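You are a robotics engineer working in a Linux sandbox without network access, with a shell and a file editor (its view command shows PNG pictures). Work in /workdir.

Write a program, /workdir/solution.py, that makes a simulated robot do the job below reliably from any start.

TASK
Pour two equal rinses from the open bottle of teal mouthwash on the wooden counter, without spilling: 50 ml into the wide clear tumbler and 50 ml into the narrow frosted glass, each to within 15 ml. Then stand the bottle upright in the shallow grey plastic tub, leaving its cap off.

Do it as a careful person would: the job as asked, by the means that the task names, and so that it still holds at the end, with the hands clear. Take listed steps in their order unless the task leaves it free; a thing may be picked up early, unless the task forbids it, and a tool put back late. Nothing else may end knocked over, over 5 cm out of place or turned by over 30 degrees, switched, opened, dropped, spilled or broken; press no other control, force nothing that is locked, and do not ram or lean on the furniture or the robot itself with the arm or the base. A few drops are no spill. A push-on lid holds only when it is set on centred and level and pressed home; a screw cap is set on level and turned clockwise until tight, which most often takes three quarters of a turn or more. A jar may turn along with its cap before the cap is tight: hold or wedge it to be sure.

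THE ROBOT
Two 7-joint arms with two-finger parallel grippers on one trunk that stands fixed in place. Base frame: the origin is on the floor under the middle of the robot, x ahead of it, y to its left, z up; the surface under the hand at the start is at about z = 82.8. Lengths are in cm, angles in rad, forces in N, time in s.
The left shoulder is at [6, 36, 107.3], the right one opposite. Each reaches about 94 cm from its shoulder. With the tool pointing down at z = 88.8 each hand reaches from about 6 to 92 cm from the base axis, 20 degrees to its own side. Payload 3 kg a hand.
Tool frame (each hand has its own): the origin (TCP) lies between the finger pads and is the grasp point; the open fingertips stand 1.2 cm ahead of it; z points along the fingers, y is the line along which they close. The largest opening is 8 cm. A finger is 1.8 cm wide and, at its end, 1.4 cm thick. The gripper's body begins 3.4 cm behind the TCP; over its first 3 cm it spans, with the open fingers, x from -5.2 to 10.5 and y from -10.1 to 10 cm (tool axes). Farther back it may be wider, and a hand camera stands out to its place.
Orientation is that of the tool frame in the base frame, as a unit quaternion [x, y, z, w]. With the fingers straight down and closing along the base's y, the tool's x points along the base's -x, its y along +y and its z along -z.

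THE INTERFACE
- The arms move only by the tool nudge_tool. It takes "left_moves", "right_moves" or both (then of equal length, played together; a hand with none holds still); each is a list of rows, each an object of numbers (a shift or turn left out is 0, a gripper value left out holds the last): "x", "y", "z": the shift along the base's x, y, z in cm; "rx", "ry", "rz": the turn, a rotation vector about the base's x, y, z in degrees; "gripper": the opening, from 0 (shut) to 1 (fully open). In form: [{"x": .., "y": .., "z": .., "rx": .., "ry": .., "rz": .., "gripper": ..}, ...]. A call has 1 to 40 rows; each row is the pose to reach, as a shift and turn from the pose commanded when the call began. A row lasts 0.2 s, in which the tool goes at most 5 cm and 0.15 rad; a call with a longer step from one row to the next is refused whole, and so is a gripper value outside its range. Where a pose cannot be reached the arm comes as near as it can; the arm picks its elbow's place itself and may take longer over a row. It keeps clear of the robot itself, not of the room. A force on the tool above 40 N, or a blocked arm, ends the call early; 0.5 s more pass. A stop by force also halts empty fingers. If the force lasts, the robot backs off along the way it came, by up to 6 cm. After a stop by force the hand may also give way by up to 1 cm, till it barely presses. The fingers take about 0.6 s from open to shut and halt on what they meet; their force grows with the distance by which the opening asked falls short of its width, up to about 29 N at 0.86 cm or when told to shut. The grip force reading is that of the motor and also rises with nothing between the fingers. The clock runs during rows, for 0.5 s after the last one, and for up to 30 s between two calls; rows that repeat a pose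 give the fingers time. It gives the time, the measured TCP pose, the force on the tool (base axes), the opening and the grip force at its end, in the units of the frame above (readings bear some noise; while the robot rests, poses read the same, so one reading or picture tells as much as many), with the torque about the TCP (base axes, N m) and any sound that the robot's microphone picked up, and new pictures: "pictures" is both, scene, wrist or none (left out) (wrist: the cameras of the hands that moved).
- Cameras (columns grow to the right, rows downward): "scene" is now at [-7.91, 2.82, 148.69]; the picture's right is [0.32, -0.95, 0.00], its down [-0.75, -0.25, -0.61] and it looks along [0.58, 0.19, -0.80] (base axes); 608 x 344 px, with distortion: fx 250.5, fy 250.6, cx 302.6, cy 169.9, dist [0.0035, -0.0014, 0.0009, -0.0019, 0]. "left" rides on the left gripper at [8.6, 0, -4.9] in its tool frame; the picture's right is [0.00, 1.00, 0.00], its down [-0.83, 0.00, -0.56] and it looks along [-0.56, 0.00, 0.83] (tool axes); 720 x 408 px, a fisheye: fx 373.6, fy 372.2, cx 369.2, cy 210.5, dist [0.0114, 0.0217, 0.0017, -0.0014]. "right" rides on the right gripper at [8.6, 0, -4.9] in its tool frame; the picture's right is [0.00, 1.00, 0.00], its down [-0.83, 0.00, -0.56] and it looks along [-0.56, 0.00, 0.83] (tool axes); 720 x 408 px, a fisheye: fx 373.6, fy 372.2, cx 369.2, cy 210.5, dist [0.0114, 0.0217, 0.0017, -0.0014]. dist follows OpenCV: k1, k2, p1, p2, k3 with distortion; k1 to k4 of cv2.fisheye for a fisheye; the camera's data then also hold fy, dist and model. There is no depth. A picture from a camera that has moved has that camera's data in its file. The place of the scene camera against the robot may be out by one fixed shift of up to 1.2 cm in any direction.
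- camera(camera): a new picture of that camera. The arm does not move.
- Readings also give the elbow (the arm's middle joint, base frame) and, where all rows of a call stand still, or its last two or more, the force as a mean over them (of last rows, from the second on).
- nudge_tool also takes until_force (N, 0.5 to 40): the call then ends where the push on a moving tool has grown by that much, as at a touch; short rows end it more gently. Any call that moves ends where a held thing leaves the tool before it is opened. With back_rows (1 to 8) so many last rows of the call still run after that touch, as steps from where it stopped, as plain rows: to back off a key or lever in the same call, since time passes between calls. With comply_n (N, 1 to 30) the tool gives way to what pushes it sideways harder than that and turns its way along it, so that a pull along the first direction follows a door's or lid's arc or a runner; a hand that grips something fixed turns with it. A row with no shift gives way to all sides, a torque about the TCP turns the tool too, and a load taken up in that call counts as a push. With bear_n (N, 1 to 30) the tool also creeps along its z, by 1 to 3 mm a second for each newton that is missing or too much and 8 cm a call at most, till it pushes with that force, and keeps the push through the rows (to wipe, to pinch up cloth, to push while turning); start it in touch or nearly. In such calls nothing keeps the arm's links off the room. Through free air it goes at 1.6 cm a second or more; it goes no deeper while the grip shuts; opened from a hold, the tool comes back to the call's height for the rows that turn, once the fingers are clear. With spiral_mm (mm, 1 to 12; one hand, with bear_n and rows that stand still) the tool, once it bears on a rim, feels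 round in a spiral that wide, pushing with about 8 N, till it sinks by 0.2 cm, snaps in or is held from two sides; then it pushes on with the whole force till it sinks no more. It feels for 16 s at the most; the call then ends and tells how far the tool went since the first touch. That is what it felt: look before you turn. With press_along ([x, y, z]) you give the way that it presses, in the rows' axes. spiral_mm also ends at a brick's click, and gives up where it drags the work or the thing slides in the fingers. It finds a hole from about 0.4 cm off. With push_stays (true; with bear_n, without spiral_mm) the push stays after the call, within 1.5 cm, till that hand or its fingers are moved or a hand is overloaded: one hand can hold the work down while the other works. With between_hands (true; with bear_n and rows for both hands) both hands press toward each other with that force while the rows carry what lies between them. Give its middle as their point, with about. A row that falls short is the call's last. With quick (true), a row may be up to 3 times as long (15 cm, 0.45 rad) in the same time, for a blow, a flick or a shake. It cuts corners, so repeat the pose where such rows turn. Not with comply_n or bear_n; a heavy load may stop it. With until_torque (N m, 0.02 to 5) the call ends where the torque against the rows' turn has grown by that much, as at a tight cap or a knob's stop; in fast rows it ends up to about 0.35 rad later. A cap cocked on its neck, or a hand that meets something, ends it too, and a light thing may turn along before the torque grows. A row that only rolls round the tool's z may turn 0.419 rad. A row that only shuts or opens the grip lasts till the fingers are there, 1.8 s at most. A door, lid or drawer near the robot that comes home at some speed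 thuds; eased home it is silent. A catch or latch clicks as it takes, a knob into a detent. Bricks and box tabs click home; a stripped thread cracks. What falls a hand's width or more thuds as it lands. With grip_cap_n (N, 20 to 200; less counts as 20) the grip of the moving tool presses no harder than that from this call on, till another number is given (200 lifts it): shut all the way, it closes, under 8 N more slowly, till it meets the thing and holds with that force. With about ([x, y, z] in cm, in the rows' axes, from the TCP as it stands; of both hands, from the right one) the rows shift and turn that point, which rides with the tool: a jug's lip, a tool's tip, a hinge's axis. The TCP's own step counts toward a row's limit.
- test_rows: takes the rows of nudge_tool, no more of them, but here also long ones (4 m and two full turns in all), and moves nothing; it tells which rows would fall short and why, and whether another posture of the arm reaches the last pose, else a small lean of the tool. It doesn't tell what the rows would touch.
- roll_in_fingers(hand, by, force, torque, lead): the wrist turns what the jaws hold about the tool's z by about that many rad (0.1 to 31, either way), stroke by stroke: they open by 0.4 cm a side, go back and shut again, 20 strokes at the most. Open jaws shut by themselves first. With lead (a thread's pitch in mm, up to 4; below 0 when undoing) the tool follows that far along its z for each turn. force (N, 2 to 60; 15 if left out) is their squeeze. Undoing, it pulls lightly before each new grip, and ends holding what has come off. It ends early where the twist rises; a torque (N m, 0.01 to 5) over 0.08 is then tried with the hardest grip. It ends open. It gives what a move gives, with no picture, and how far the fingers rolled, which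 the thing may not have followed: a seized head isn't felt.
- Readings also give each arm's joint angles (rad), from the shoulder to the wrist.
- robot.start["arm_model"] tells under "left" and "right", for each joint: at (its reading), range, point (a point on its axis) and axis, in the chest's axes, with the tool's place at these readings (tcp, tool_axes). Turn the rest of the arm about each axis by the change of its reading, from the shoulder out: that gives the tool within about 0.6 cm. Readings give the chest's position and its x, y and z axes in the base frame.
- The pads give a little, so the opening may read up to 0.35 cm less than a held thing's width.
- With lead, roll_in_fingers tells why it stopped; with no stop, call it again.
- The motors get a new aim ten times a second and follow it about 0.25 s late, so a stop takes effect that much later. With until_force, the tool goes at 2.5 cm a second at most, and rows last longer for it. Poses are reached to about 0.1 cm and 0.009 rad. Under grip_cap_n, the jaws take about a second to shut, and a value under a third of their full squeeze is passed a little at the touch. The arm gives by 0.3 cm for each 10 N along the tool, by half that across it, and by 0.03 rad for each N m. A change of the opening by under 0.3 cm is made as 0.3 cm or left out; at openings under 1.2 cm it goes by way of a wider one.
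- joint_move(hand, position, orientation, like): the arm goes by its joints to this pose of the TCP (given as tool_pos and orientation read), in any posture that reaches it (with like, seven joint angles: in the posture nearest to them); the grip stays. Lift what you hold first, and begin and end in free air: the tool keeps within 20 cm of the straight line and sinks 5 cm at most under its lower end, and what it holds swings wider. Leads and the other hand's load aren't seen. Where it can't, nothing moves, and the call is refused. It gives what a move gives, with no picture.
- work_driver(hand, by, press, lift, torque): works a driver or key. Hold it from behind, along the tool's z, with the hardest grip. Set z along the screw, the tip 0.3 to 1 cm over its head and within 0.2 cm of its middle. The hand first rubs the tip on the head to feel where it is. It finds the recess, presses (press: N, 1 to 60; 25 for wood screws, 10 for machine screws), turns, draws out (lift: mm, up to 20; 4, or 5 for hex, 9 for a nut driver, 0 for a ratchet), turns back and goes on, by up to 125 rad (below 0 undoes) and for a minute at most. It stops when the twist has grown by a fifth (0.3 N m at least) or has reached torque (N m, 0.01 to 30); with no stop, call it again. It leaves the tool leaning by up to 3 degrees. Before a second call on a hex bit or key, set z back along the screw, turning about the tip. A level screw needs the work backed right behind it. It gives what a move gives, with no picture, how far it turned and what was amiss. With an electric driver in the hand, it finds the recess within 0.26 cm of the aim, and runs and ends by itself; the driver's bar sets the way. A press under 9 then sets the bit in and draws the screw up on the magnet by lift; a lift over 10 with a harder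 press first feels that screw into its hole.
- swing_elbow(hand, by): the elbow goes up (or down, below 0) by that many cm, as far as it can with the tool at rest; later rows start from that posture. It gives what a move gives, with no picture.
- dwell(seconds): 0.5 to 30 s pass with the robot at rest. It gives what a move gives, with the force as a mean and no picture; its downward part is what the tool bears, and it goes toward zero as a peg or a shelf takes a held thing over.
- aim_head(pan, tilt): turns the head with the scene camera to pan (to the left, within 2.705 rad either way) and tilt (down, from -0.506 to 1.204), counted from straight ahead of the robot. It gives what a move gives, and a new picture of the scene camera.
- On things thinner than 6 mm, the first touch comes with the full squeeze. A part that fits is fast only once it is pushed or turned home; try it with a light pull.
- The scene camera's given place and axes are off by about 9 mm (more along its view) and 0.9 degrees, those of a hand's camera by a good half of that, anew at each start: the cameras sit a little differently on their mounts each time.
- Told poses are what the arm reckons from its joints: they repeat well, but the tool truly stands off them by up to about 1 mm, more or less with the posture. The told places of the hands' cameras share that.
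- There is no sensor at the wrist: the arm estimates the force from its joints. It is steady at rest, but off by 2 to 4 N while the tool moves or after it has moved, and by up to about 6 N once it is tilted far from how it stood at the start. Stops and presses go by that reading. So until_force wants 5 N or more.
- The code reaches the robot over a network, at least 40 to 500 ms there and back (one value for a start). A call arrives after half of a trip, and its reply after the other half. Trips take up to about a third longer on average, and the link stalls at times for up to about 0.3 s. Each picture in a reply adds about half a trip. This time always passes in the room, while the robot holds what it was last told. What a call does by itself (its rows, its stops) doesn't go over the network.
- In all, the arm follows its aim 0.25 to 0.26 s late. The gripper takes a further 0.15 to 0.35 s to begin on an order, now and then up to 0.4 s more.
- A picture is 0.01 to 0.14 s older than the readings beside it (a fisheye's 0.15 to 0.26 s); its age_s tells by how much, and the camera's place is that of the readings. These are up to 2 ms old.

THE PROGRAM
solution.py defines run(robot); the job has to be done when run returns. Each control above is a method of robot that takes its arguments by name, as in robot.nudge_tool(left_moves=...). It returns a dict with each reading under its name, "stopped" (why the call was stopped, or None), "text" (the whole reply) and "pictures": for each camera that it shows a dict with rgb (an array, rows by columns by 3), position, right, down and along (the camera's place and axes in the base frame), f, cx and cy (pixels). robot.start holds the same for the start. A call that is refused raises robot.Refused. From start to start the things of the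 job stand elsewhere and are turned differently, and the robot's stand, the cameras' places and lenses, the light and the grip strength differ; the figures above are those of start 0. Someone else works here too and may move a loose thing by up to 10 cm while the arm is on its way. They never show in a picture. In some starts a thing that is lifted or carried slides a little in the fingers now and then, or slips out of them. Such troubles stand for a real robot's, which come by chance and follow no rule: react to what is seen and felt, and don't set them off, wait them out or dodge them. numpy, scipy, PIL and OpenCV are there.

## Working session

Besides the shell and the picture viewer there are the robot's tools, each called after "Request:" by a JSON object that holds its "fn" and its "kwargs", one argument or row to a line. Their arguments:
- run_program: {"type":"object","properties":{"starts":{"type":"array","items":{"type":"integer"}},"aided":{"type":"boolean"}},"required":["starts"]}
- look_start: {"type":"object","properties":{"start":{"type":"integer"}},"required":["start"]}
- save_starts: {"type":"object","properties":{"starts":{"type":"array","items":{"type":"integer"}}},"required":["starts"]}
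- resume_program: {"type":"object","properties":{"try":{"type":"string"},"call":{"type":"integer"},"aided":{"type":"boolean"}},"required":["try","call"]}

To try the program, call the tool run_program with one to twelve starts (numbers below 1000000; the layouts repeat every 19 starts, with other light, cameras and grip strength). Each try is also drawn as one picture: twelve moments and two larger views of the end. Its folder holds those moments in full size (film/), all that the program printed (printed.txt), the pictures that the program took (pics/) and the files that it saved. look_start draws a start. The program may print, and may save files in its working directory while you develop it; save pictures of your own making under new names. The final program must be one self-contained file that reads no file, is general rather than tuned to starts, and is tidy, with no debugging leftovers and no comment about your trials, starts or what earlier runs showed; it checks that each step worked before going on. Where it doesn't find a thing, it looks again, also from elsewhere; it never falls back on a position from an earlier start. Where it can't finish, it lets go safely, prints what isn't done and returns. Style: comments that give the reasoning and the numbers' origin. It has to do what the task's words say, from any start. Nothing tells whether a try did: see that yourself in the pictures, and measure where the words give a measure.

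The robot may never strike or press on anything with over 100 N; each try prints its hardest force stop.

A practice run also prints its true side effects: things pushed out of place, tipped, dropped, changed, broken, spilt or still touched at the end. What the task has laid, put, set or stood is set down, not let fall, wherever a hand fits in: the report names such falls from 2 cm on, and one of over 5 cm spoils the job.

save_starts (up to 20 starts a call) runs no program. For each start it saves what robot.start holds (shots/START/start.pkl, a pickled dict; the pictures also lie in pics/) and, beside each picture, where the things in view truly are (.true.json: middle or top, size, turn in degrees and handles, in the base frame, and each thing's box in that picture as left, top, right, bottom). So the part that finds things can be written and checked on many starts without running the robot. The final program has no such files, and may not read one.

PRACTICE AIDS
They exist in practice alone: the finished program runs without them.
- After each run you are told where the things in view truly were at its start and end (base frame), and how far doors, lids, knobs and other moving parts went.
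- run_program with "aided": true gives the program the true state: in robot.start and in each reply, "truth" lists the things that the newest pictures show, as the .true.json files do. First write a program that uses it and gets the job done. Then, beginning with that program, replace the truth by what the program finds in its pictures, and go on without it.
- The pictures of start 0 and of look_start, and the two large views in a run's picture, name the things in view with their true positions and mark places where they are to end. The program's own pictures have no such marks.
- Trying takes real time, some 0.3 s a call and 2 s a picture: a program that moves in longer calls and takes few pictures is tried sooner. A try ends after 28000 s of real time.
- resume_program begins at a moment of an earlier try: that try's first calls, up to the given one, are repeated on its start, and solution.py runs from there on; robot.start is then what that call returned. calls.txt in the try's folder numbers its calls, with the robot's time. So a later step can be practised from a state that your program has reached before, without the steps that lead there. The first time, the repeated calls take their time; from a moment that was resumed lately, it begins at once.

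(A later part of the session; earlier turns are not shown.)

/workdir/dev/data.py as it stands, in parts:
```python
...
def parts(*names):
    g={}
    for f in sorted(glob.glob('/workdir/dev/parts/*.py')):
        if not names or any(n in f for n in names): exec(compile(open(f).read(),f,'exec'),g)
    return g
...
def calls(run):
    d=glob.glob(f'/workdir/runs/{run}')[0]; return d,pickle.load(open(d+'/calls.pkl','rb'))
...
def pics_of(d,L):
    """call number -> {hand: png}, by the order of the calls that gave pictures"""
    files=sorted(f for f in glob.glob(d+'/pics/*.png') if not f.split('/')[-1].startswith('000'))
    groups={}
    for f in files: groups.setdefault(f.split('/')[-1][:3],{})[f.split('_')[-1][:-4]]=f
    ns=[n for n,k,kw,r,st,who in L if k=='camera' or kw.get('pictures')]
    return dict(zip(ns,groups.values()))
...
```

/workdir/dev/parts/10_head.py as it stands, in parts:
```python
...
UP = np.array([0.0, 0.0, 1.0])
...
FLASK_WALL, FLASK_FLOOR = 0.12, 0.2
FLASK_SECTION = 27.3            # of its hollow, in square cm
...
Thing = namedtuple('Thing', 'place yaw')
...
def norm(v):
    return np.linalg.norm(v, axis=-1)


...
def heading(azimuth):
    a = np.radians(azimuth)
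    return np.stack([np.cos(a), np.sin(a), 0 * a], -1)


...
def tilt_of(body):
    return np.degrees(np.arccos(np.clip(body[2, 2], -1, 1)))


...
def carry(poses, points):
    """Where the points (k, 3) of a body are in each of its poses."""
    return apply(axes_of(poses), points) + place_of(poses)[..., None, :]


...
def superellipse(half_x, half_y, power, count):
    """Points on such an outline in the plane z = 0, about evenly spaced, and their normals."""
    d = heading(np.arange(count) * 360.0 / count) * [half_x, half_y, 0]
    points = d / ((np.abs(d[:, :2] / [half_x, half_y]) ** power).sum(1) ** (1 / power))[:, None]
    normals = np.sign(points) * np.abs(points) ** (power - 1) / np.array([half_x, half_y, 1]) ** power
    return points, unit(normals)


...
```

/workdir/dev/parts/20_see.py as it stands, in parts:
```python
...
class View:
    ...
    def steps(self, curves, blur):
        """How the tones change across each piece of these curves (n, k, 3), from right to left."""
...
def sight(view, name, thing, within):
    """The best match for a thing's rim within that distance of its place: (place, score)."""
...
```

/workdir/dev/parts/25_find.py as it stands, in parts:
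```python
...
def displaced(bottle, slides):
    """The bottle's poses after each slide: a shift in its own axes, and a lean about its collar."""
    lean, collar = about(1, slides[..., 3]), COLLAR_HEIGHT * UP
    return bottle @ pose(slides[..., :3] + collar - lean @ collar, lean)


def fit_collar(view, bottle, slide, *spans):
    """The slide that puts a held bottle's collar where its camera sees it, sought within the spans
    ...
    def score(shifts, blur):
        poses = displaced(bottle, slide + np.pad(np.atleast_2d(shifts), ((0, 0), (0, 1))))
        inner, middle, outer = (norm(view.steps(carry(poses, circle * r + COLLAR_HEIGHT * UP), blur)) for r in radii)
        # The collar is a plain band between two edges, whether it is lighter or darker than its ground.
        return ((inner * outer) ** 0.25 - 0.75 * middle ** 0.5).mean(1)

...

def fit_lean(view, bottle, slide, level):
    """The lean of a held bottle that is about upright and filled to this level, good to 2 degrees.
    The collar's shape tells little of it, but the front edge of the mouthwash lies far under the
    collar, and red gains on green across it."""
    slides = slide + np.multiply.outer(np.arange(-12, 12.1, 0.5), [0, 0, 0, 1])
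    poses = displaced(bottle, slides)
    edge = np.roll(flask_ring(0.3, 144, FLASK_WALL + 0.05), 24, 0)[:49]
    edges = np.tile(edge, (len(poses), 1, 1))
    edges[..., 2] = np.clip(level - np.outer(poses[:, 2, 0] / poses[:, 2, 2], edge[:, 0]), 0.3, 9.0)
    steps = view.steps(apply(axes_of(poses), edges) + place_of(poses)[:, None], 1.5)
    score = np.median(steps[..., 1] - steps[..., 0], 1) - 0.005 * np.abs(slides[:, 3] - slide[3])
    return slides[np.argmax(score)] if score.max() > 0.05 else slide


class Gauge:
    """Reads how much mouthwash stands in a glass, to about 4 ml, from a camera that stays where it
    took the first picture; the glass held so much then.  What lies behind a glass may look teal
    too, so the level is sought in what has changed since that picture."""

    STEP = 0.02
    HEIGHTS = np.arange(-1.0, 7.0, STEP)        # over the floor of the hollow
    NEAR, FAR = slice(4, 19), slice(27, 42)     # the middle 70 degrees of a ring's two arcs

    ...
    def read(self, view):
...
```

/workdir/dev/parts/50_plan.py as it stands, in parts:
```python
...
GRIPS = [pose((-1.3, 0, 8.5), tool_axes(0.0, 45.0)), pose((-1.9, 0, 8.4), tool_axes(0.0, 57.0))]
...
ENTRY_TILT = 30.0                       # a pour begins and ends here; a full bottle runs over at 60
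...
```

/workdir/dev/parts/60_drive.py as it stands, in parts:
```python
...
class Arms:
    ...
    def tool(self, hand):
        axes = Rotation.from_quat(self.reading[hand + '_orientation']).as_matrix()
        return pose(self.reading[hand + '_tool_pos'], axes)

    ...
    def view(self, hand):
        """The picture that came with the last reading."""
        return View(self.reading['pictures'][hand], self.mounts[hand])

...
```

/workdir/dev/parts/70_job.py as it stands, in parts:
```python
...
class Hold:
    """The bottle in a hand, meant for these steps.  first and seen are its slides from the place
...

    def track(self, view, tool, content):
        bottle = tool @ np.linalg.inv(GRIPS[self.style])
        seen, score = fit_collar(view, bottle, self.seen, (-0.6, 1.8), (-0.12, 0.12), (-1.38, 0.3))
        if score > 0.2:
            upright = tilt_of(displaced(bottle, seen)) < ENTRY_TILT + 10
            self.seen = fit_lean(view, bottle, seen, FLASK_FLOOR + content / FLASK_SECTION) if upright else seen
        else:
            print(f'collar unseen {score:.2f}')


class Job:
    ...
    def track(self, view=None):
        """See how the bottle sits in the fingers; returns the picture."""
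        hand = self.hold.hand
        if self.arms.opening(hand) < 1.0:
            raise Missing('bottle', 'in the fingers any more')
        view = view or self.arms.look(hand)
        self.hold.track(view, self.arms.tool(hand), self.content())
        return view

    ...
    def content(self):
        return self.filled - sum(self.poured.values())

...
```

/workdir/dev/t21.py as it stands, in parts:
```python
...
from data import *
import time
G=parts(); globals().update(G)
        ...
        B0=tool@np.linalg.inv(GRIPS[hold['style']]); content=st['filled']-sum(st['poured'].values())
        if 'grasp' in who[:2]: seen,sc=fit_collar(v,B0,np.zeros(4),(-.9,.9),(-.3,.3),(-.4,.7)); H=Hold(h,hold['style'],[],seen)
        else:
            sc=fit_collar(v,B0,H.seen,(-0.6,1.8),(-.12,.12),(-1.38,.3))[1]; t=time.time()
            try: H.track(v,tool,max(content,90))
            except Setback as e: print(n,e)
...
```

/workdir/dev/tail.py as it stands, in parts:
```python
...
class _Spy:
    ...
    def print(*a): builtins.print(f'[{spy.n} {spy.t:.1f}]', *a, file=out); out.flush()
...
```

View /tmp/m.png

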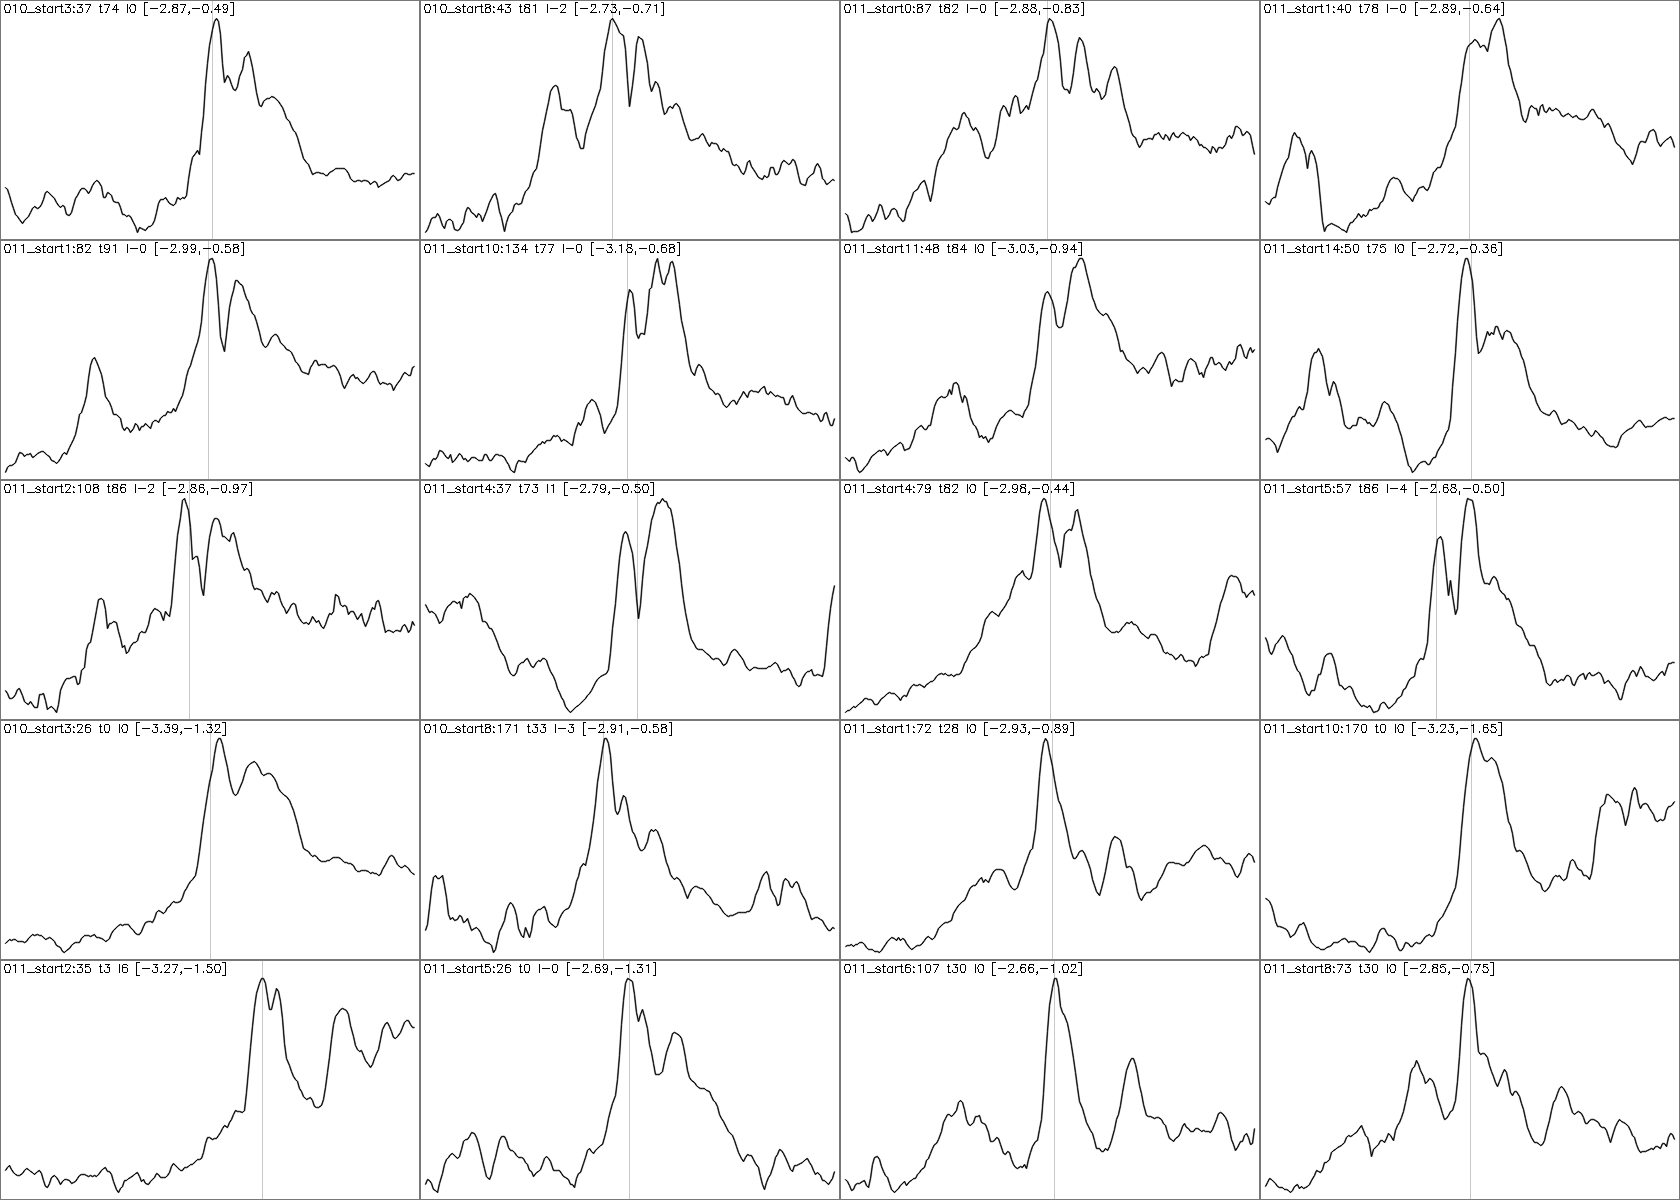

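```bash
cd /workdir/dev; cat > t37.py <<'E'
from data import *
from lib import plot,sheet
G=parts(); globals().update(G)
R=pickle.load(open('held.pkl','rb')); S=pickle.load(open('/tmp/steps.pkl','rb')).astype(np.float32); LE=np.arange(-24,24.1,.25)
true=np.array([r['lean'] for r in R]); tilt=np.array([tilt_of(r['B0']) for r in R])
def ev(name,score,v=0):
    est=LE[score.argmax(1)]; e=est-true; s=f'{name:26s}'
    for lab,m in (('up',tilt<45),('pour',tilt>=45)):
        s+=f'| {lab:5s} med {np.median(e[m]):.1f} {np.percentile(e[m],[5,95]).round(1)} >2.5: {(abs(e[m])>2.5).sum()} >5: {(abs(e[m])>5).sum()} '
    print(s)
    if v:
        for i in np.where(abs(e)>2.5)[0]: print('   ',R[i]['run'],R[i]['n'],R[i]['who'][0],'tilt %.0f true %.1f est %.1f sc %.2f'%(tilt[i],true[i],est[i],score[i].max()))
    return e
def outer(sc,a,b):
    pad=np.pad(sc,((0,0),(4*b,0)),mode='edge')
    return np.max([pad[:,4*b-k:4*b-k+sc.shape[1]] for k in range(int(4*a),4*b+1)],0)
for b in (0,1):
    m=norm(S[:,b])
    for nm,sc in (('log',np.log(m+.02).mean(2)),('sat',(m/(m+.08)).mean(2)),('sat4',(m/(m+.04)).mean(2))):
        for a,c,k in ((2,6,.5),(2,6,.8),(2,20,.5),(2,20,.8),(2,20,1)):
            ev(f'b{b} {nm} {a} {c} {k}',sc-k*outer(sc,a,c))
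m=norm(S[:,0]); sc=(m/(m+.08)).mean(2); ev('x',sc-.8*outer(sc,2,20),1)
E
python t37.py
```

```text
b0 log 2 6 0.5            | up    med -0.0 [-1.4  1.3] >2.5: 12 >5: 9 | pour  med 0.2 [-1.  4.] >2.5: 73 >5: 12 
b0 log 2 6 0.8            | up    med -0.1 [-1.5  1.3] >2.5: 12 >5: 9 | pour  med 0.0 [-1.7  3.2] >2.5: 44 >5: 10 
b0 log 2 20 0.5           | up    med -0.1 [-1.4  1.1] >2.5: 11 >5: 8 | pour  med 0.2 [-1.   4.1] >2.5: 82 >5: 13 
b0 log 2 20 0.8           | up    med -0.1 [-2.   1.1] >2.5: 15 >5: 12 | pour  med 0.1 [-1.8  3.3] >2.5: 51 >5: 13 
b0 log 2 20 1             | up    med -0.1 [-4.1  1.1] >2.5: 17 >5: 13 | pour  med -0.1 [-5.7  2.7] >2.5: 59 >5: 27 
b0 sat 2 6 0.5            | up    med -0.1 [-1.4  1.1] >2.5: 5 >5: 3 | pour  med 0.1 [-1.2  3.3] >2.5: 41 >5: 3 
b0 sat 2 6 0.8            | up    med -0.1 [-1.4  1. ] >2.5: 7 >5: 4 | pour  med -0.0 [-1.6  2.3] >2.5: 34 >5: 7 
b0 sat 2 20 0.5           | up    med -0.1 [-1.4  1.1] >2.5: 5 >5: 3 | pour  med 0.1 [-1.2  3.3] >2.5: 44 >5: 3 
b0 sat 2 20 0.8           | up    med -0.1 [-1.7  1. ] >2.5: 10 >5: 6 | pour  med 0.0 [-1.5  2.3] >2.5: 34 >5: 7 
b0 sat 2 20 1             | up    med -0.1 [-1.8  0.9] >2.5: 10 >5: 7 | pour  med -0.1 [-4.   1.3] >2.5: 41 >5: 18 
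b0 sat4 2 6 0.5           | up    med -0.1 [-1.4  1. ] >2.5: 5 >5: 3 | pour  med 0.0 [-1.2  2.6] >2.5: 31 >5: 2 
b0 sat4 2 6 0.8           | up    med -0.2 [-1.6  0.9] >2.5: 6 >5: 4 | pour  med -0.1 [-2.5  1.4] >2.5: 31 >5: 7 
b0 sat4 2 20 0.5          | up    med -0.1 [-1.4  1.1] >2.5: 4 >5: 3 | pour  med 0.0 [-1.2  2.7] >2.5: 32 >5: 2 
b0 sat4 2 20 0.8          | up    med -0.2 [-1.7  1. ] >2.5: 8 >5: 7 | pour  med -0.0 [-2.5  1.4] >2.5: 34 >5: 9 
b0 sat4 2 20 1            | up    med -0.2 [-1.9  1. ] >2.5: 9 >5: 9 | pour  med -0.1 [-5.6  1.2] >2.5: 44 >5: 24 
b1 log 2 6 0.5            | up    med -0.1 [-1.6  1.1] >2.5: 13 >5: 10 | pour  med 0.2 [-1.1  5.5] >2.5: 94 >5: 21 
b1 log 2 6 0.8            | up    med -0.2 [-1.7  1.1] >2.5: 14 >5: 12 | pour  med -0.1 [-3.2  4.1] >2.5: 71 >5: 23 
b1 log 2 20 0.5           | up    med -0.1 [-1.8  1.1] >2.5: 16 >5: 12 | pour  med 0.2 [-1.   4.7] >2.5: 97 >5: 18 
b1 log 2 20 0.8           | up    med -0.2 [-2.7  0.9] >2.5: 16 >5: 13 | pour  med -0.1 [-3.5  4. ] >2.5: 69 >5: 23 
b1 log 2 20 1             | up    med -0.2 [-4.6  0.8] >2.5: 19 >5: 14 | pour  med -0.1 [-6.  3.] >2.5: 65 >5: 33 
b1 sat 2 6 0.5            | up    med -0.2 [-1.6  0.9] >2.5: 6 >5: 3 | pour  med -0.1 [-1.5  3.8] >2.5: 51 >5: 8 
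b1 sat 2 6 0.8            | up    med -0.2 [-1.6  0.9] >2.5: 7 >5: 6 | pour  med -0.2 [-2.9  1.2] >2.5: 39 >5: 10 
b1 sat 2 20 0.5           | up    med -0.2 [-1.7  0.9] >2.5: 8 >5: 5 | pour  med 0.0 [-1.4  4. ] >2.5: 53 >5: 9 
b1 sat 2 20 0.8           | up    med -0.2 [-1.7  0.8] >2.5: 9 >5: 8 | pour  med -0.1 [-3.2  1.1] >2.5: 41 >5: 12 
b1 sat 2 20 1             | up    med -0.3 [-2.   0.7] >2.5: 11 >5: 10 | pour  med -0.2 [-6.6  1. ] >2.5: 55 >5: 28 
b1 sat4 2 6 0.5           | up    med -0.2 [-1.6  0.9] >2.5: 5 >5: 3 | pour  med -0.1 [-1.7  3. ] >2.5: 35 >5: 3 
b1 sat4 2 6 0.8           | up    med -0.3 [-1.6  0.8] >2.5: 7 >5: 6 | pour  med -0.2 [-3.8  0.9] >2.5: 43 >5: 15 
b1 sat4 2 20 0.5          | up    med -0.2 [-1.6  0.8] >2.5: 6 >5: 4 | pour  med -0.1 [-1.7  3. ] >2.5: 33 >5: 4 
b1 sat4 2 20 0.8          | up    med -0.3 [-1.9  0.7] >2.5: 9 >5: 8 | pour  med -0.2 [-4.  1.] >2.5: 44 >5: 17 
b1 sat4 2 20 1            | up    med -0.3 [-2.4  0.7] >2.5: 12 >5: 9 | pour  med -0.3 [-10.8   0.8] >2.5: 63 >5: 36 
x                         | up    med -0.1 [-1.7  1. ] >2.5: 10 >5: 6 | pour  med 0.0 [-1.5  2.3] >2.5: 34 >5: 7 
    011_start0 139 track tilt 0 true 3.2 est -7.5 sc 0.26
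    011_start1 42 follow_in_view tilt 82 true -0.2 est -2.8 sc 0.23
    011_start1 43 follow_in_view tilt 83 true -0.2 est -16.5 sc 0.23
    011_start1 44 follow_in_view tilt 84 true 0.5 est -3.5 sc 0.21
    011_start1 45 follow_in_view tilt 83 true -0.5 est -3.2 sc 0.27
    011_start1 49 track tilt 30 true 0.2 est -2.5 sc 0.19
    011_start1 52 follow_in_view tilt 75 true -0.3 est -3.2 sc 0.31
    011_start1 53 follow_in_view tilt 76 true -0.2 est -2.8 sc 0.36
    011_start1 55 follow_in_view tilt 78 true 0.5 est -2.0 sc 0.30
    011_start1 78 follow_in_view tilt 85 true 0.2 est 2.8 sc 0.27
    011_start1 79 follow_in_view tilt 87 true 0.0 est -3.0 sc 0.25
    011_start1 94 follow_in_view tilt 88 true 0.2 est -4.8 sc 0.32
    011_start1 114 track tilt 1 true -1.6 est -19.8 sc 0.22
    011_start10 138 follow_in_view tilt 86 true 0.4 est 3.2 sc 0.26
    011_start10 139 follow_in_view tilt 87 true -0.3 est 3.2 sc 0.28
    011_start10 140 follow_in_view tilt 89 true -0.2 est 3.8 sc 0.31
    011_start10 141 follow_in_view tilt 91 true -0.1 est 3.5 sc 0.29
    011_start10 142 follow_in_view tilt 92 true 0.1 est 5.2 sc 0.29
    011_start10 143 follow_in_view tilt 92 true 0.2 est 5.8 sc 0.26
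    011_start10 144 follow_in_view tilt 92 true 0.5 est 4.0 sc 0.31
    011_start10 180 track tilt 1 true 0.2 est -2.5 sc 0.28
    011_start10 182 track tilt 1 true 0.2 est -10.8 sc 0.26
    011_start11 41 follow_in_view tilt 80 true 0.8 est 3.5 sc 0.27
    011_start11 65 follow_in_view tilt 81 true 0.1 est 3.2 sc 0.23
    011_start11 66 follow_in_view tilt 83 true 0.1 est 3.0 sc 0.24
    011_start11 67 follow_in_view tilt 85 true -0.2 est 3.2 sc 0.26
    011_start11 73 follow_in_view tilt 90 true 0.4 est 3.0 sc 0.25
    011_start11 75 follow_in_view tilt 90 true -0.3 est 2.8 sc 0.25
    011_start4 68 follow_in_view tilt 88 true -0.4 est 2.2 sc 0.32
    011_start4 101 track tilt 0 true -1.1 est -5.2 sc 0.27
    011_start4 103 track tilt 0 true -1.1 est -13.8 sc 0.27
    011_start5 44 follow_in_view tilt 84 true -0.2 est 3.5 sc 0.25
    011_start5 53 follow_in_view tilt 80 true -4.1 est -9.5 sc 0.30
    011_start5 98 follow_in_view tilt 101 true -14.5 est -11.2 sc 0.36
    011_start6 68 follow_in_view tilt 81 true -0.5 est -4.0 sc 0.19
    011_start6 69 follow_in_view tilt 83 true -0.1 est -7.2 sc 0.20
    011_start7 34 track tilt 30 true -0.4 est -4.8 sc 0.19
    011_start7 40 follow_in_view tilt 80 true -0.1 est -4.0 sc 0.20
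    011_start8 61 follow_in_view tilt 80 true 0.2 est 3.0 sc 0.22
    011_start8 62 follow_in_view tilt 82 true 0.2 est -18.8 sc 0.24
    011_start8 128 track tilt 2 true -1.0 est -19.0 sc 0.30
    011_start9 43 follow_in_view tilt 82 true 0.4 est 4.2 sc 0.21
    011_start9 57 follow_in_view tilt 79 true -0.1 est -5.5 sc 0.32
    011_start9 125 track tilt 1 true -1.7 est -12.2 sc 0.25
```

```bash
cd /workdir/dev; cat >> t37.py <<'E'
print()
def seq(score,w,cap=99):
    out=[]; prev=0
    for r,s in zip(R,score):
        if r['first']: prev=0
        s=s-w*np.minimum(abs(LE-prev),cap); prev=LE[s.argmax()]; out.append(s)
    return np.array(out)
for b in (0,1):
  m=norm(S[:,b])
  for t in (.03,.05):
    sc=(m/(m+t)).mean(2)
    for k in (.4,.6):
      for w in (.005,.01,.02):
        ev(f'b{b} t{t} k{k} w{w}',seq(sc-k*outer(sc,2,6),w))
m=norm(S[:,0]); sc=(m/(m+.04)).mean(2); ev('x',seq(sc-.6*outer(sc,2,6),.01),1)
E
python t37.py | awk 'f;/^$/{f=1}'
```

```text
b0 t0.03 k0.4 w0.005      | up    med -0.1 [-1.3  1. ] >2.5: 1 >5: 0 | pour  med 0.0 [-1.2  2.6] >2.5: 27 >5: 2 
b0 t0.03 k0.4 w0.01       | up    med -0.1 [-1.3  1. ] >2.5: 1 >5: 0 | pour  med 0.0 [-1.1  2.2] >2.5: 24 >5: 2 
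b0 t0.03 k0.4 w0.02       | up    med -0.1 [-1.3  1. ] >2.5: 1 >5: 0 | pour  med 0.1 [-1.1  3.7] >2.5: 35 >5: 12 
b0 t0.03 k0.6 w0.005      | up    med -0.1 [-1.3  0.9] >2.5: 2 >5: 0 | pour  med -0.0 [-1.2  1.4] >2.5: 22 >5: 2 
b0 t0.03 k0.6 w0.01       | up    med -0.2 [-1.3  0.9] >2.5: 2 >5: 0 | pour  med -0.0 [-1.2  1.4] >2.5: 19 >5: 2 
b0 t0.03 k0.6 w0.02       | up    med -0.1 [-1.3  0.9] >2.5: 1 >5: 0 | pour  med -0.0 [-1.2  1.3] >2.5: 17 >5: 2 
b0 t0.05 k0.4 w0.005      | up    med -0.1 [-1.3  1. ] >2.5: 2 >5: 0 | pour  med 0.1 [-1.1  3.2] >2.5: 35 >5: 2 
b0 t0.05 k0.4 w0.01       | up    med -0.1 [-1.3  1. ] >2.5: 2 >5: 0 | pour  med 0.0 [-1.1  2.6] >2.5: 27 >5: 2 
b0 t0.05 k0.4 w0.02       | up    med -0.1 [-1.3  1.1] >2.5: 1 >5: 0 | pour  med 0.1 [-1.1  3.1] >2.5: 36 >5: 3 
b0 t0.05 k0.6 w0.005      | up    med -0.1 [-1.3  0.9] >2.5: 3 >5: 1 | pour  med -0.0 [-1.2  1.6] >2.5: 25 >5: 2 
b0 t0.05 k0.6 w0.01       | up    med -0.1 [-1.3  0.9] >2.5: 2 >5: 0 | pour  med -0.0 [-1.2  1.5] >2.5: 22 >5: 2 
b0 t0.05 k0.6 w0.02       | up    med -0.1 [-1.3  0.9] >2.5: 2 >5: 0 | pour  med -0.0 [-1.2  1.3] >2.5: 17 >5: 2 
b1 t0.03 k0.4 w0.005      | up    med -0.2 [-1.4  0.8] >2.5: 1 >5: 0 | pour  med -0.1 [-1.5  1.9] >2.5: 27 >5: 1 
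b1 t0.03 k0.4 w0.01       | up    med -0.2 [-1.4  0.8] >2.5: 1 >5: 0 | pour  med -0.1 [-1.3  1.5] >2.5: 24 >5: 2 
b1 t0.03 k0.4 w0.02       | up    med -0.2 [-1.3  0.9] >2.5: 2 >5: 1 | pour  med -0.1 [-1.3  3.8] >2.5: 35 >5: 13 
b1 t0.03 k0.6 w0.005      | up    med -0.2 [-1.5  0.8] >2.5: 2 >5: 0 | pour  med -0.2 [-1.7  1.1] >2.5: 27 >5: 1 
b1 t0.03 k0.6 w0.01       | up    med -0.2 [-1.6  0.8] >2.5: 2 >5: 0 | pour  med -0.2 [-1.6  0.9] >2.5: 23 >5: 1 
b1 t0.03 k0.6 w0.02       | up    med -0.2 [-1.4  0.8] >2.5: 2 >5: 1 | pour  med -0.2 [-1.5  1.2] >2.5: 25 >5: 12 
b1 t0.05 k0.4 w0.005      | up    med -0.2 [-1.4  0.8] >2.5: 2 >5: 0 | pour  med -0.1 [-1.3  3.4] >2.5: 37 >5: 3 
b1 t0.05 k0.4 w0.01       | up    med -0.2 [-1.4  0.9] >2.5: 2 >5: 0 | pour  med -0.1 [-1.3  1.6] >2.5: 27 >5: 2 
b1 t0.05 k0.4 w0.02       | up    med -0.2 [-1.3  1. ] >2.5: 2 >5: 1 | pour  med -0.1 [-1.3  3.8] >2.5: 38 >5: 13 
b1 t0.05 k0.6 w0.005      | up    med -0.2 [-1.6  0.8] >2.5: 4 >5: 2 | pour  med -0.1 [-1.7  1.2] >2.5: 28 >5: 1 
b1 t0.05 k0.6 w0.01       | up    med -0.2 [-1.6  0.8] >2.5: 2 >5: 0 | pour  med -0.1 [-1.5  1. ] >2.5: 21 >5: 1 
b1 t0.05 k0.6 w0.02       | up    med -0.2 [-1.4  0.9] >2.5: 2 >5: 1 | pour  med -0.1 [-1.5  2.5] >2.5: 31 >5: 11 
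x                         | up    med -0.2 [-1.3  0.9] >2.5: 2 >5: 0 | pour  med -0.0 [-1.2  1.4] >2.5: 21 >5: 2 
    011_start1 42 follow_in_view tilt 82 true -0.2 est -2.8 sc 0.34
    011_start1 44 follow_in_view tilt 84 true 0.5 est -3.2 sc 0.38
    011_start1 45 follow_in_view tilt 83 true -0.5 est -3.5 sc 0.43
    011_start1 49 track tilt 30 true 0.2 est -2.5 sc 0.43
    011_start1 52 follow_in_view tilt 75 true -0.3 est -3.2 sc 0.44
    011_start1 53 follow_in_view tilt 76 true -0.2 est -2.8 sc 0.48
    011_start1 55 follow_in_view tilt 78 true 0.5 est -2.2 sc 0.46
    011_start1 78 follow_in_view tilt 85 true 0.2 est 2.8 sc 0.37
    011_start1 79 follow_in_view tilt 87 true 0.0 est 3.0 sc 0.34
    011_start10 139 follow_in_view tilt 87 true -0.3 est 3.2 sc 0.41
    011_start10 140 follow_in_view tilt 89 true -0.2 est 3.8 sc 0.43
    011_start10 141 follow_in_view tilt 91 true -0.1 est 3.5 sc 0.43
    011_start10 142 follow_in_view tilt 92 true 0.1 est 5.5 sc 0.41
    011_start10 143 follow_in_view tilt 92 true 0.2 est 5.8 sc 0.41
    011_start10 144 follow_in_view tilt 92 true 0.5 est 4.0 sc 0.43
    011_start11 65 follow_in_view tilt 81 true 0.1 est 3.2 sc 0.37
    011_start11 66 follow_in_view tilt 83 true 0.1 est 3.0 sc 0.39
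    011_start11 67 follow_in_view tilt 85 true -0.2 est 3.2 sc 0.40
    011_start11 73 follow_in_view tilt 90 true 0.4 est 3.0 sc 0.39
    011_start11 75 follow_in_view tilt 90 true -0.3 est 2.8 sc 0.40
    011_start4 68 follow_in_view tilt 88 true -0.4 est 2.2 sc 0.43
    011_start4 101 track tilt 0 true -1.1 est -5.2 sc 0.33
    011_start5 98 follow_in_view tilt 101 true -14.5 est -11.2 sc 0.47
```

```bash
cd /workdir/dev; python - <<'E'
import re
p='parts/25_find.py'; s=open(p).read()
a=s.index('def fit_lean('); b=s.index('class Gauge')
s=s[:a]+'''def fit_lean(view, bottle, slide):
    """The slide with the lean that a held bottle has, good to about a degree.  The collar tells
    little of that, but the outline of the shoulder, 4 cm ahead of it, moves 3 pixels a degree."""
    outline = np.roll(superellipse(3.68, 2.05, 3.45, 96)[0] + 9.6 * UP, 20, 0)[:41]
    changes = np.arange(-22, 16.1, 0.25)
    slides = slide + np.multiply.outer(changes, [0, 0, 0, 1])
    steps = norm(view.steps(carry(displaced(bottle, slides), outline), 0.8))
    edge = (steps / (steps + 0.035)).mean(1)
    # The mouthwash and the flask's inner wall show like edges; the outline has none 2 to 6 degrees farther out.
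    farther_out = np.lib.stride_tricks.sliding_window_view(edge[:-8], 17).max(1)
    return slides[24 + np.argmax(edge[24:] - 0.6 * farther_out - 0.015 * np.abs(changes[24:]))]


'''+s[b:]
open(p,'w').write(s)
p='parts/70_job.py'; s=open(p).read()
s=s.replace('''    def track(self, view, tool, content):
        bottle = tool @ np.linalg.inv(GRIPS[self.style])
        seen, score = fit_collar(view, bottle, self.seen, (-0.6, 1.8), (-0.12, 0.12), (-1.38, 0.3))
        if score > 0.2:
            upright = tilt_of(displaced(bottle, seen)) < ENTRY_TILT + 10
            self.seen = fit_lean(view, bottle, seen, FLASK_FLOOR + content / FLASK_SECTION) if upright else seen
''','''    def track(self, view, tool):
        bottle = tool @ np.linalg.inv(GRIPS[self.style])
        seen, score = fit_collar(view, bottle, self.seen, (-0.6, 1.8), (-0.12, 0.12), (-1.38, 0.3))
        if score > 0.2:
            self.seen = fit_lean(view, bottle, seen)
''')
s=s.replace("self.hold.track(view, self.arms.tool(hand), self.content())","self.hold.track(view, self.arms.tool(hand))")
open(p,'w').write(s)
s=open('t21.py').read()
s=s.replace("H.track(v,tool,max(content,90))","H.track(v,tool)").replace("H=Hold(h,hold['style'],[],seen)","H=Hold(h,hold['style'],[],fit_lean(v,B0,seen) if 'L' in os.environ else seen)").replace("import time","import time,os")
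open('t21.py','w').write(s)
E
(python t21.py '011*' > /tmp/a.txt 2>&1 &) ; L=1 python t21.py '011*' > /tmp/b.txt 2>&1; sleep 5; grep rms /tmp/a.txt | cut -c15-; grep rms /tmp/b.txt | cut -c15-
```

```text
011_start0 48 pos rms 0.22 max 0.34 lean rms 0.4 max 0.9 score min 0.34
011_start1 50 pos rms 0.23 max 0.75 lean rms 1.0 max 3.7 score min 0.36
011_start10 51 pos rms 0.18 max 0.61 lean rms 1.7 max 5.8 score min 0.24
011_start11 38 pos rms 0.20 max 0.33 lean rms 0.9 max 3.0 score min 0.42
011_start14 25 pos rms 0.10 max 0.16 lean rms 0.6 max 1.2 score min 0.44
011_start2 55 pos rms 0.20 max 0.30 lean rms 0.5 max 1.0 score min 0.27
011_start4 43 pos rms 0.20 max 0.41 lean rms 0.6 max 1.2 score min 0.43
011_start5 52 pos rms 0.13 max 0.21 lean rms 0.7 max 3.2 score min 0.26
011_start6 55 pos rms 0.15 max 0.33 lean rms 0.5 max 1.2 score min 0.32
011_start7 42 pos rms 0.20 max 0.33 lean rms 0.6 max 1.4 score min 0.31
011_start8 52 pos rms 0.13 max 0.20 lean rms 0.4 max 1.2 score min 0.33
011_start9 46 pos rms 0.20 max 0.35 lean rms 0.6 max 1.6 score min 0.34
011_start0 48 pos rms 0.23 max 0.36 lean rms 0.6 max 1.4 score min 0.35
011_start1 50 pos rms 0.11 max 0.24 lean rms 0.5 max 1.5 score min 0.37
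011_start10 51 pos rms 0.19 max 0.59 lean rms 1.7 max 5.3 score min 0.25
011_start11 38 pos rms 0.20 max 0.33 lean rms 0.9 max 3.0 score min 0.42
011_start14 25 pos rms 0.09 max 0.15 lean rms 0.4 max 0.8 score min 0.44
011_start2 55 pos rms 0.20 max 0.30 lean rms 0.6 max 1.8 score min 0.27
011_start4 43 pos rms 0.19 max 0.43 lean rms 0.5 max 1.0 score min 0.43
011_start5 52 pos rms 0.13 max 0.21 lean rms 0.7 max 3.2 score min 0.26
011_start6 55 pos rms 0.15 max 0.32 lean rms 0.5 max 1.1 score min 0.32
011_start7 42 pos rms 0.19 max 0.32 lean rms 0.6 max 1.3 score min 0.31
011_start8 52 pos rms 0.13 max 0.20 lean rms 0.4 max 1.2 score min 0.33
011_start9 46 pos rms 0.28 max 0.41 lean rms 1.0 max 1.9 score min 0.34
```

```bash
cd /workdir/dev; cat t30.py; python t30.py '011*' 2>&1 | cut -c1-220
```

```text
from doses import *
ref=pickle.load(open('ref.pkl','rb'))
for a in sys.argv[2:]:
    k,v=a.split('='); G[k]=float(v)
for d in sorted(glob.glob('/workdir/runs/'+sys.argv[1])):
    run=d.split('/')[-1]; S=sessions(run); g=None
    for i,s in enumerate(S):
        V=views(s)
        if i==0 or S[i-1]['name']!=s['name'] or norm(place_of(V[0].told)-cam)>.5: g=Gauge(s['name'],s['place'],V[0],s['held']); line=f"{run[9:]:>2} {s['name'][0]} "
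        else: line='      '
        cam=place_of(V[0].told); R=[(g.read(v),g.debug[0].max()) for v in V[1:]]
        last=i+1==len(S) or S[i+1]['name']!=s['name']
        print(line+' '.join(f'{r:.0f}/{10*q:.0f}' for r,q in R[-9:]),f'z{g.debug[1]:.2f}',f"TRUE {ref.get((run,s['name']),-1):.0f}" if last else '')
 0 t 0/0 0/0 0/0 0/0 17/1 25/7 36/8 40/7 43/6 z0.18 
      46/6 46/6 45/6 44/6 44/6 45/6 49/8 51/8 z0.16 TRUE 47
 0 g 0/0 0/0 3/2 7/3 15/5 24/6 35/6 43/7 45/6 z0.18 
      45/6 45/6 45/6 45/6 45/6 45/6 45/6 48/8 49/8 z0.14 TRUE 47
 1 t 0/0 0/0 0/0 0/0 23/7 34/7 40/7 48/8 49/6 z0.26 
      49/6 49/6 48/6 48/6 48/6 48/6 48/6 53/8 55/8 z0.26 TRUE 49
 1 g 0/0 0/0 0/0 6/5 17/6 27/6 36/6 44/7 46/6 z0.10 
      46/6 46/6 46/6 46/6 46/6 46/5 46/6 50/7 52/8 z0.06 TRUE 49
10 t 0/0 0/0 0/0 20/6 29/7 39/7 43/7 53/7 57/6 z0.16 TRUE 56
10 g 0/0 0/0 8/3 15/7 25/3 33/6 40/6 46/6 47/5 z0.16 TRUE 49
11 t 24/6 32/6 38/8 36/7 43/7 43/7 44/8 49/8 55/6 z0.10 TRUE 50
11 g 16/6 28/5 37/4 41/6 45/6 43/4 43/3 48/7 51/7 z0.02 TRUE 49
14 t 0/0 0/0 0/0 0/0 0/0 z0.00 
      0/0 0/0 0/0 0/0 0/0 0/0 8/3 z0.20 
      15/3 16/3 16/3 14/3 17/3 16/3 11/6 z0.16 TRUE -1
 2 t 0/0 0/0 0/0 0/0 0/0 33/5 35/6 z0.18 
      34/6 35/6 35/6 34/6 38/8 42/8 48/8 51/7 53/7 z0.12 TRUE 49
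 2 g 0/0 0/0 10/5 17/5 27/5 35/4 40/4 44/3 44/6 z0.06 
      44/4 44/4 44/4 45/4 44/4 45/4 45/4 49/5 52/8 z0.00 TRUE 50
 4 t 0/0 23/7 30/7 41/8 48/8 52/7 53/8 53/8 55/6 z0.34 TRUE 58
 4 g 0/0 0/0 0/0 9/5 15/5 28/5 40/4 45/5 45/5 z0.42 
      45/4 46/4 46/4 46/4 46/4 46/4 46/5 49/7 53/6 z0.36 TRUE 52
 5 t 0/0 0/0 0/0 0/0 16/5 23/6 35/5 46/7 48/5 z0.00 
      48/5 46/5 47/5 48/5 48/5 49/6 52/7 55/6 56/6 z-0.02 TRUE 55
 5 g 0/0 87/1 6/2 8/4 23/4 32/4 41/4 46/4 43/4 z0.02 
      44/4 44/5 44/4 44/4 44/4 44/4 44/4 44/4 47/6 z-0.04 TRUE 45
 6 t 0/0 0/0 15/5 25/7 36/8 48/8 49/8 53/7 58/6 z0.10 TRUE 55
 6 g 0/0 0/0 0/0 0/0 8/6 41/3 31/5 40/5 43/5 z0.04 
      44/4 44/4 44/4 44/4 44/4 44/4 44/4 50/6 53/6 z-0.02 TRUE 51
 7 t 0/0 0/0 0/0 0/0 21/7 32/7 40/8 43/5 z0.30 
      43/5 43/5 43/5 43/5 48/8 51/8 z0.30 TRUE 47
 7 g 0/0 0/0 0/0 0/0 16/6 26/5 36/5 43/6 46/5 z0.26 
      46/6 46/5 46/5 47/5 46/5 46/6 47/5 49/8 52/8 z0.20 TRUE 50
 8 t 20/7 32/7 44/7 48/7 50/7 49/7 49/7 56/6 59/7 z0.00 TRUE 56
 8 g 0/0 0/0 0/0 8/6 18/6 29/5 38/6 43/7 45/6 z0.02 
      45/5 45/6 45/5 46/5 46/6 46/5 46/5 49/7 52/8 z-0.04 TRUE 50
 9 t 0/0 0/0 0/0 16/3 23/6 34/7 46/7 52/6 51/6 z0.00 
      52/6 52/6 50/6 50/6 51/6 50/6 50/6 54/7 59/7 z0.00 TRUE 52
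 9 g 0/0 0/0 0/0 7/5 14/7 24/6 36/6 46/7 48/5 z0.16 TRUE 50
```

```bash
cd /workdir/dev; cat t22.py; cat t9.py; cat doses.py; cat build.sh lint.py
```

```text
from data import *
import inspect
G=parts(); globals().update(G)
src=open('parts/50_plan.py').read(); src=src[src.index('def viewpoints'):].replace("    return ranked(np.where","    global DBG; DBG=(azimuth,slope,distance,pan,clear,marks,Limb(hand,8.).assess(room,tools[:,None],others=others),Limb(hand,8.).assess(room,tools[:,None]))\n    return ranked(np.where")
exec(src,G)
d,L=calls('010_start3'); st=L[33][4]; room=layout_room(G,3,st['things']); grip=st['hold']['grip']; limb=Limb('right',4.1,grip)
for name,rem in(('tumbler',145),('glass',95)):
    m,way=pours(room,'right',grip,name,rem)[0]; tools=way.tools(room,grip,tilts_to(90)); print(way)
    G['viewpoints'](room,'left',name,30,limb.balls(tools),limb.balls(tools[-4:])); az,sl,di,pan,clear,marks,(e,g),(e0,g0)=G['DBG']
    for D in(21,27,34,42):
        i=np.where(di==D)[0]; print(D,'easy',(e[i]>0).sum(),'room',(g0[i]>2).sum(),'others',(g[i]>2).sum(),'sight',((g[i]>2)&(clear[i]>-.5)).sum())
        for j in i[np.argsort(-marks[i])[:2]]: print('   ',az[j],sl[j],pan[j],'ease %.2f gap %.1f clear %.1f mark %.2f'%(e[j],g[j],clear[j],marks[j]))
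from data import *
G=parts(); globals().update(G)
import time
f=lambda x: ' -- ' if not np.isfinite(x) else f'{x:4.1f}'
best=lambda r: r[0][0] if r else -np.inf
for s in range(19):
    room=layout_room(G,s); line=f'{s:2d}'; t0=time.time(); b=room.things['bottle']
    for h in SIDE:
        for g in GRIPS:
            pk=rate_stands(room,h,g,pose(b.place,about(2,b.yaw+np.array([0,180.]))))
            p1,p2=pours(room,h,g,'tumbler',140),pours(room,h,g,'glass',90)
            line+=f' |{h[0]} {f(pk[0])}{f(pk[1])} {f(best(p1))}{f(best(p2))}{"r" if p2 and p2[0][1].roll else " "}{f(best(tub_stands(room,h,g)))}'
    print(line,f'{time.time()-t0:.1f}')
from data import *
from lib import *
G=parts(); globals().update(G)
def sessions(run):
    d,L=calls(run); P=pics_of(d,L); out=[]; cur=None
    for n,k,kw,r,st,who in L:
        if 'dose' in who and n in P and 'track' not in who:
            h=OTHER[st['hold']['hand']]; name=st['todo'][0]
            if k=='camera' and cur is None: cur=dict(name=name,place=st['things'][name][0],held=st['poured'][name],ns=[n],files=[P[n][h]],mounts=st['mounts'],run=run,own=[])
            else:
                cur['ns'].append(n); cur['files'].append(P[n][h])
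                if k=='camera': out.append(cur); cur=None
    return out
def views(s): return [view(G,f,s['mounts']) for f in s['files']]
def crop(v0,p,img,ppc=20):
    cam=place_of(v0.pose()); away=unit((p-cam)*[1,1,0]); side=np.cross(away,UP); dirn=unit(p+4*UP-cam); up=np.cross(side,dirn)
    U,W=np.meshgrid(np.arange(-4.5,4.5,1/ppc),np.arange(6,-5,-1/ppc)); return sample(img,v0.project(p+3*UP+U[...,None]*side+W[...,None]*up))
if __name__=='__main__':
    ims=[]
    for a in sys.argv[1:]:
        run,i,ks=a.split(':'); s=sessions(run)[int(i)]; V=views(s); v0=V[0]
        for k in map(int,ks.split(',')):
            v=V[k]; D=v.tones-v0.tones; f=lambda x:np.repeat(np.clip(128+400*crop(v0,s['place'],x),0,255).astype(np.uint8)[...,None],3,2)
            im=np.vstack([crop(v0,s['place'],v.rgb).astype(np.uint8),f((D[...,1]+D[...,2])/2-D[...,0]),f(-D[...,0]*.3)])
            cv2.putText(im,f'{run[9:]}:{i}:{k}',(2,14),0,.5,(255,255,0)); ims.append(im)
    sheet('/tmp/m.png',ims,11)
#!/bin/sh
# build.sh [dev]: assemble solution.py (dev adds the logging tail)
cd /workdir/dev; cat parts/*.py > ../solution.py
[ "$1" = dev ] && cat tail.py >> ../solution.py
python -c "import ast;ast.parse(open('/workdir/solution.py').read())"
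import ast,builtins,symtable,re,sys
src=open('/workdir/solution.py').read(); src=src.split('# ---- dev tail')[0]
top=symtable.symtable(src,'s','exec'); defined={s.get_name() for s in top.get_symbols() if s.is_assigned() or s.is_imported() or s.is_namespace()}
def walk(t):
    for s in t.get_symbols():
        n=s.get_name()
        if s.is_global() and s.is_referenced() and n not in defined and not hasattr(builtins,n): print('undefined',n,'in',t.get_name())
        if t.get_type()=='function' and s.is_local() and s.is_assigned() and not s.is_referenced() and n!='_' and not any(n in c.get_identifiers() for c in t.get_children()): print('unused local',n,'in',t.get_name())
    for c in t.get_children(): walk(c)
walk(top)
for n in defined|set(re.findall(r'def (\w+)',src)):
    if len(re.findall(r'\b'+n+r'\b',src))<2 and n not in('run','__init__'): print('unused',n)
meth=set(re.findall(r'def (\w+)',src))|set(re.findall(r'self\.(\w+)',' '.join(re.findall(r'^(.*?) = ',src,re.M))))|set(re.findall(r'\b[A-Z_]{3,}\b',src))
for n in set(re.findall(r'(?:self|arms|hold|room)\.(\w+)',src))-meth: print('attribute?',n)
for i,l in enumerate(src.split('\n')):
    if len(l)>120: print('long',i+1,len(l))
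print(len(src.split('\n')),'lines')
```

```bash
cd /workdir/runs; for n in bottle tumbler glass tub; do echo $n $(grep -h "locate $n " 011_*/log.txt | awk '{print $NF}' | sort -n | head -14); done; grep -h "collar unseen" 011_*/log.txt | head; cd ../dev; python - <<'E'
from data import *
for d in sorted(glob.glob('/workdir/runs/011*')):
    d,L=calls(d.split('/')[-1]); first={}; mv={}
    for n,k,kw,r,st,who in L:
        for t in r.get('truth',[]):
            c=np.array(t['centre']); first.setdefault(t['name'],c); mv[t['name']]=max(mv.get(t['name'],0),np.linalg.norm(c-first[t['name']]))
    dt=[b[3]['time_s']-a[3]['time_s'] for a,b in zip(L,L[1:]) if 'follow_in_view' in a[5] and 'follow_in_view' in b[5]]
    print(d[-8:],{k:round(v,1) for k,v in mv.items() if v>.2 and 'bottle' not in k},'cycle %.2f %.2f'%(np.median(dt),max(dt)), 'force',max(max(r.get('left_grasp_force',0),r.get('right_grasp_force',0)) for _,_,_,r,_,_ in L))
E
```

```text
bottle 0.76 0.89 0.91 0.91 0.91 0.92 0.92 0.93 0.93 0.93 0.95 0.95 0.95 0.95
tumbler 0.59 0.60 0.61 0.65 0.65 0.65 0.94 0.94 0.95 0.96 0.96 0.96 0.96 0.96
glass 0.51 0.53 0.53 0.59 0.59 0.74 0.77 0.79 0.80 0.81 0.82 0.82 0.83 0.83
tub 0.59 0.60 0.62 0.76 0.78 0.80 0.81 0.82 0.84 0.86 0.90 0.92 0.92 0.92
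1_start0 {} cycle 1.10 1.90 force 29.5
1_start1 {} cycle 1.30 1.50 force 32.5
_start10 {} cycle 1.30 1.50 force 40.4
_start11 {'rechargeable battery': np.float64(4.0)} cycle 1.00 1.10 force 44.6
_start14 {'rechargeable battery': np.float64(4.0)} cycle 1.10 1.80 force 24.7
1_start2 {} cycle 1.00 1.20 force 42.8
1_start4 {} cycle 1.40 1.50 force 24.6
1_start5 {} cycle 1.05 1.10 force 37.2
1_start6 {} cycle 1.40 1.50 force 39.6
1_start7 {} cycle 1.50 2.20 force 39.4
1_start8 {'rechargeable battery': np.float64(4.0)} cycle 1.20 1.40 force 20.7
1_start9 {} cycle 1.40 1.40 force 28.4
```

```bash
cd /workdir/dev; cat > t38.py <<'E'
# how locate behaves if the thing had been moved: sight at wrong places in the same pictures
from data import *
G=parts(); globals().update(G); rng=np.random.default_rng(0); out={}
for d in sorted(glob.glob('/workdir/runs/011*')):
    d,L=calls(d.split('/')[-1]); P=pics_of(d,L)
    for n,k,kw,r,st,who in L:
        if k!='camera': continue
        name=None
        if 'grasp' in who[:2] and not st['hold'] and L[n][1]=='nudge_tool' and L[n][2].get(kw['camera']+'_moves',0)>1 and 'set_fingers' not in L[n-2][5]: name='bottle'
        if who[1:3]==['track','pour']: name=st['todo'][0]
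        if who[1:3]==['track','put_in_tub']: name='tub'
        if not name: continue
        v=view(G,P[n][kw['camera']],st['mounts']); t=Thing(*st['things'][name])
        for _ in range(12):
            off=heading(rng.uniform(0,360))*rng.uniform(2.2,10); p,sc=sight(v,name,t._replace(place=t.place+off),2.0)
            out.setdefault(name,[]).append((sc,norm(p-t.place-off),norm(off)))
for k,o in out.items():
    o=np.array(o); ok=o[:,1]<1.3
    print(k,len(o),'near',ok.sum(),'top scores',np.sort(o[ok,0])[::-1][:10].round(2),o[ok][np.argsort(-o[ok,0])[:5],2].round(1))
E
python t38.py
```

```text
bottle 276 near 77 top scores [0.55 0.53 0.52 0.49 0.45 0.43 0.41 0.4  0.4  0.39] [6.3 4.7 4.  6.8 6.9]
tumbler 144 near 14 top scores [0.22 0.21 0.2  0.17 0.16 0.15 0.12 0.1  0.1  0.08] [7.7 7.4 8.1 7.9 6.9]
glass 144 near 33 top scores [0.67 0.49 0.43 0.41 0.4  0.36 0.35 0.33 0.32 0.3 ] [7.1 9.  5.1 4.4 8.9]
tub 132 near 17 top scores [0.73 0.48 0.48 0.44 0.38 0.35 0.35 0.25 0.24 0.23] [2.4 4.1 3.3 4.2 8.8]
```

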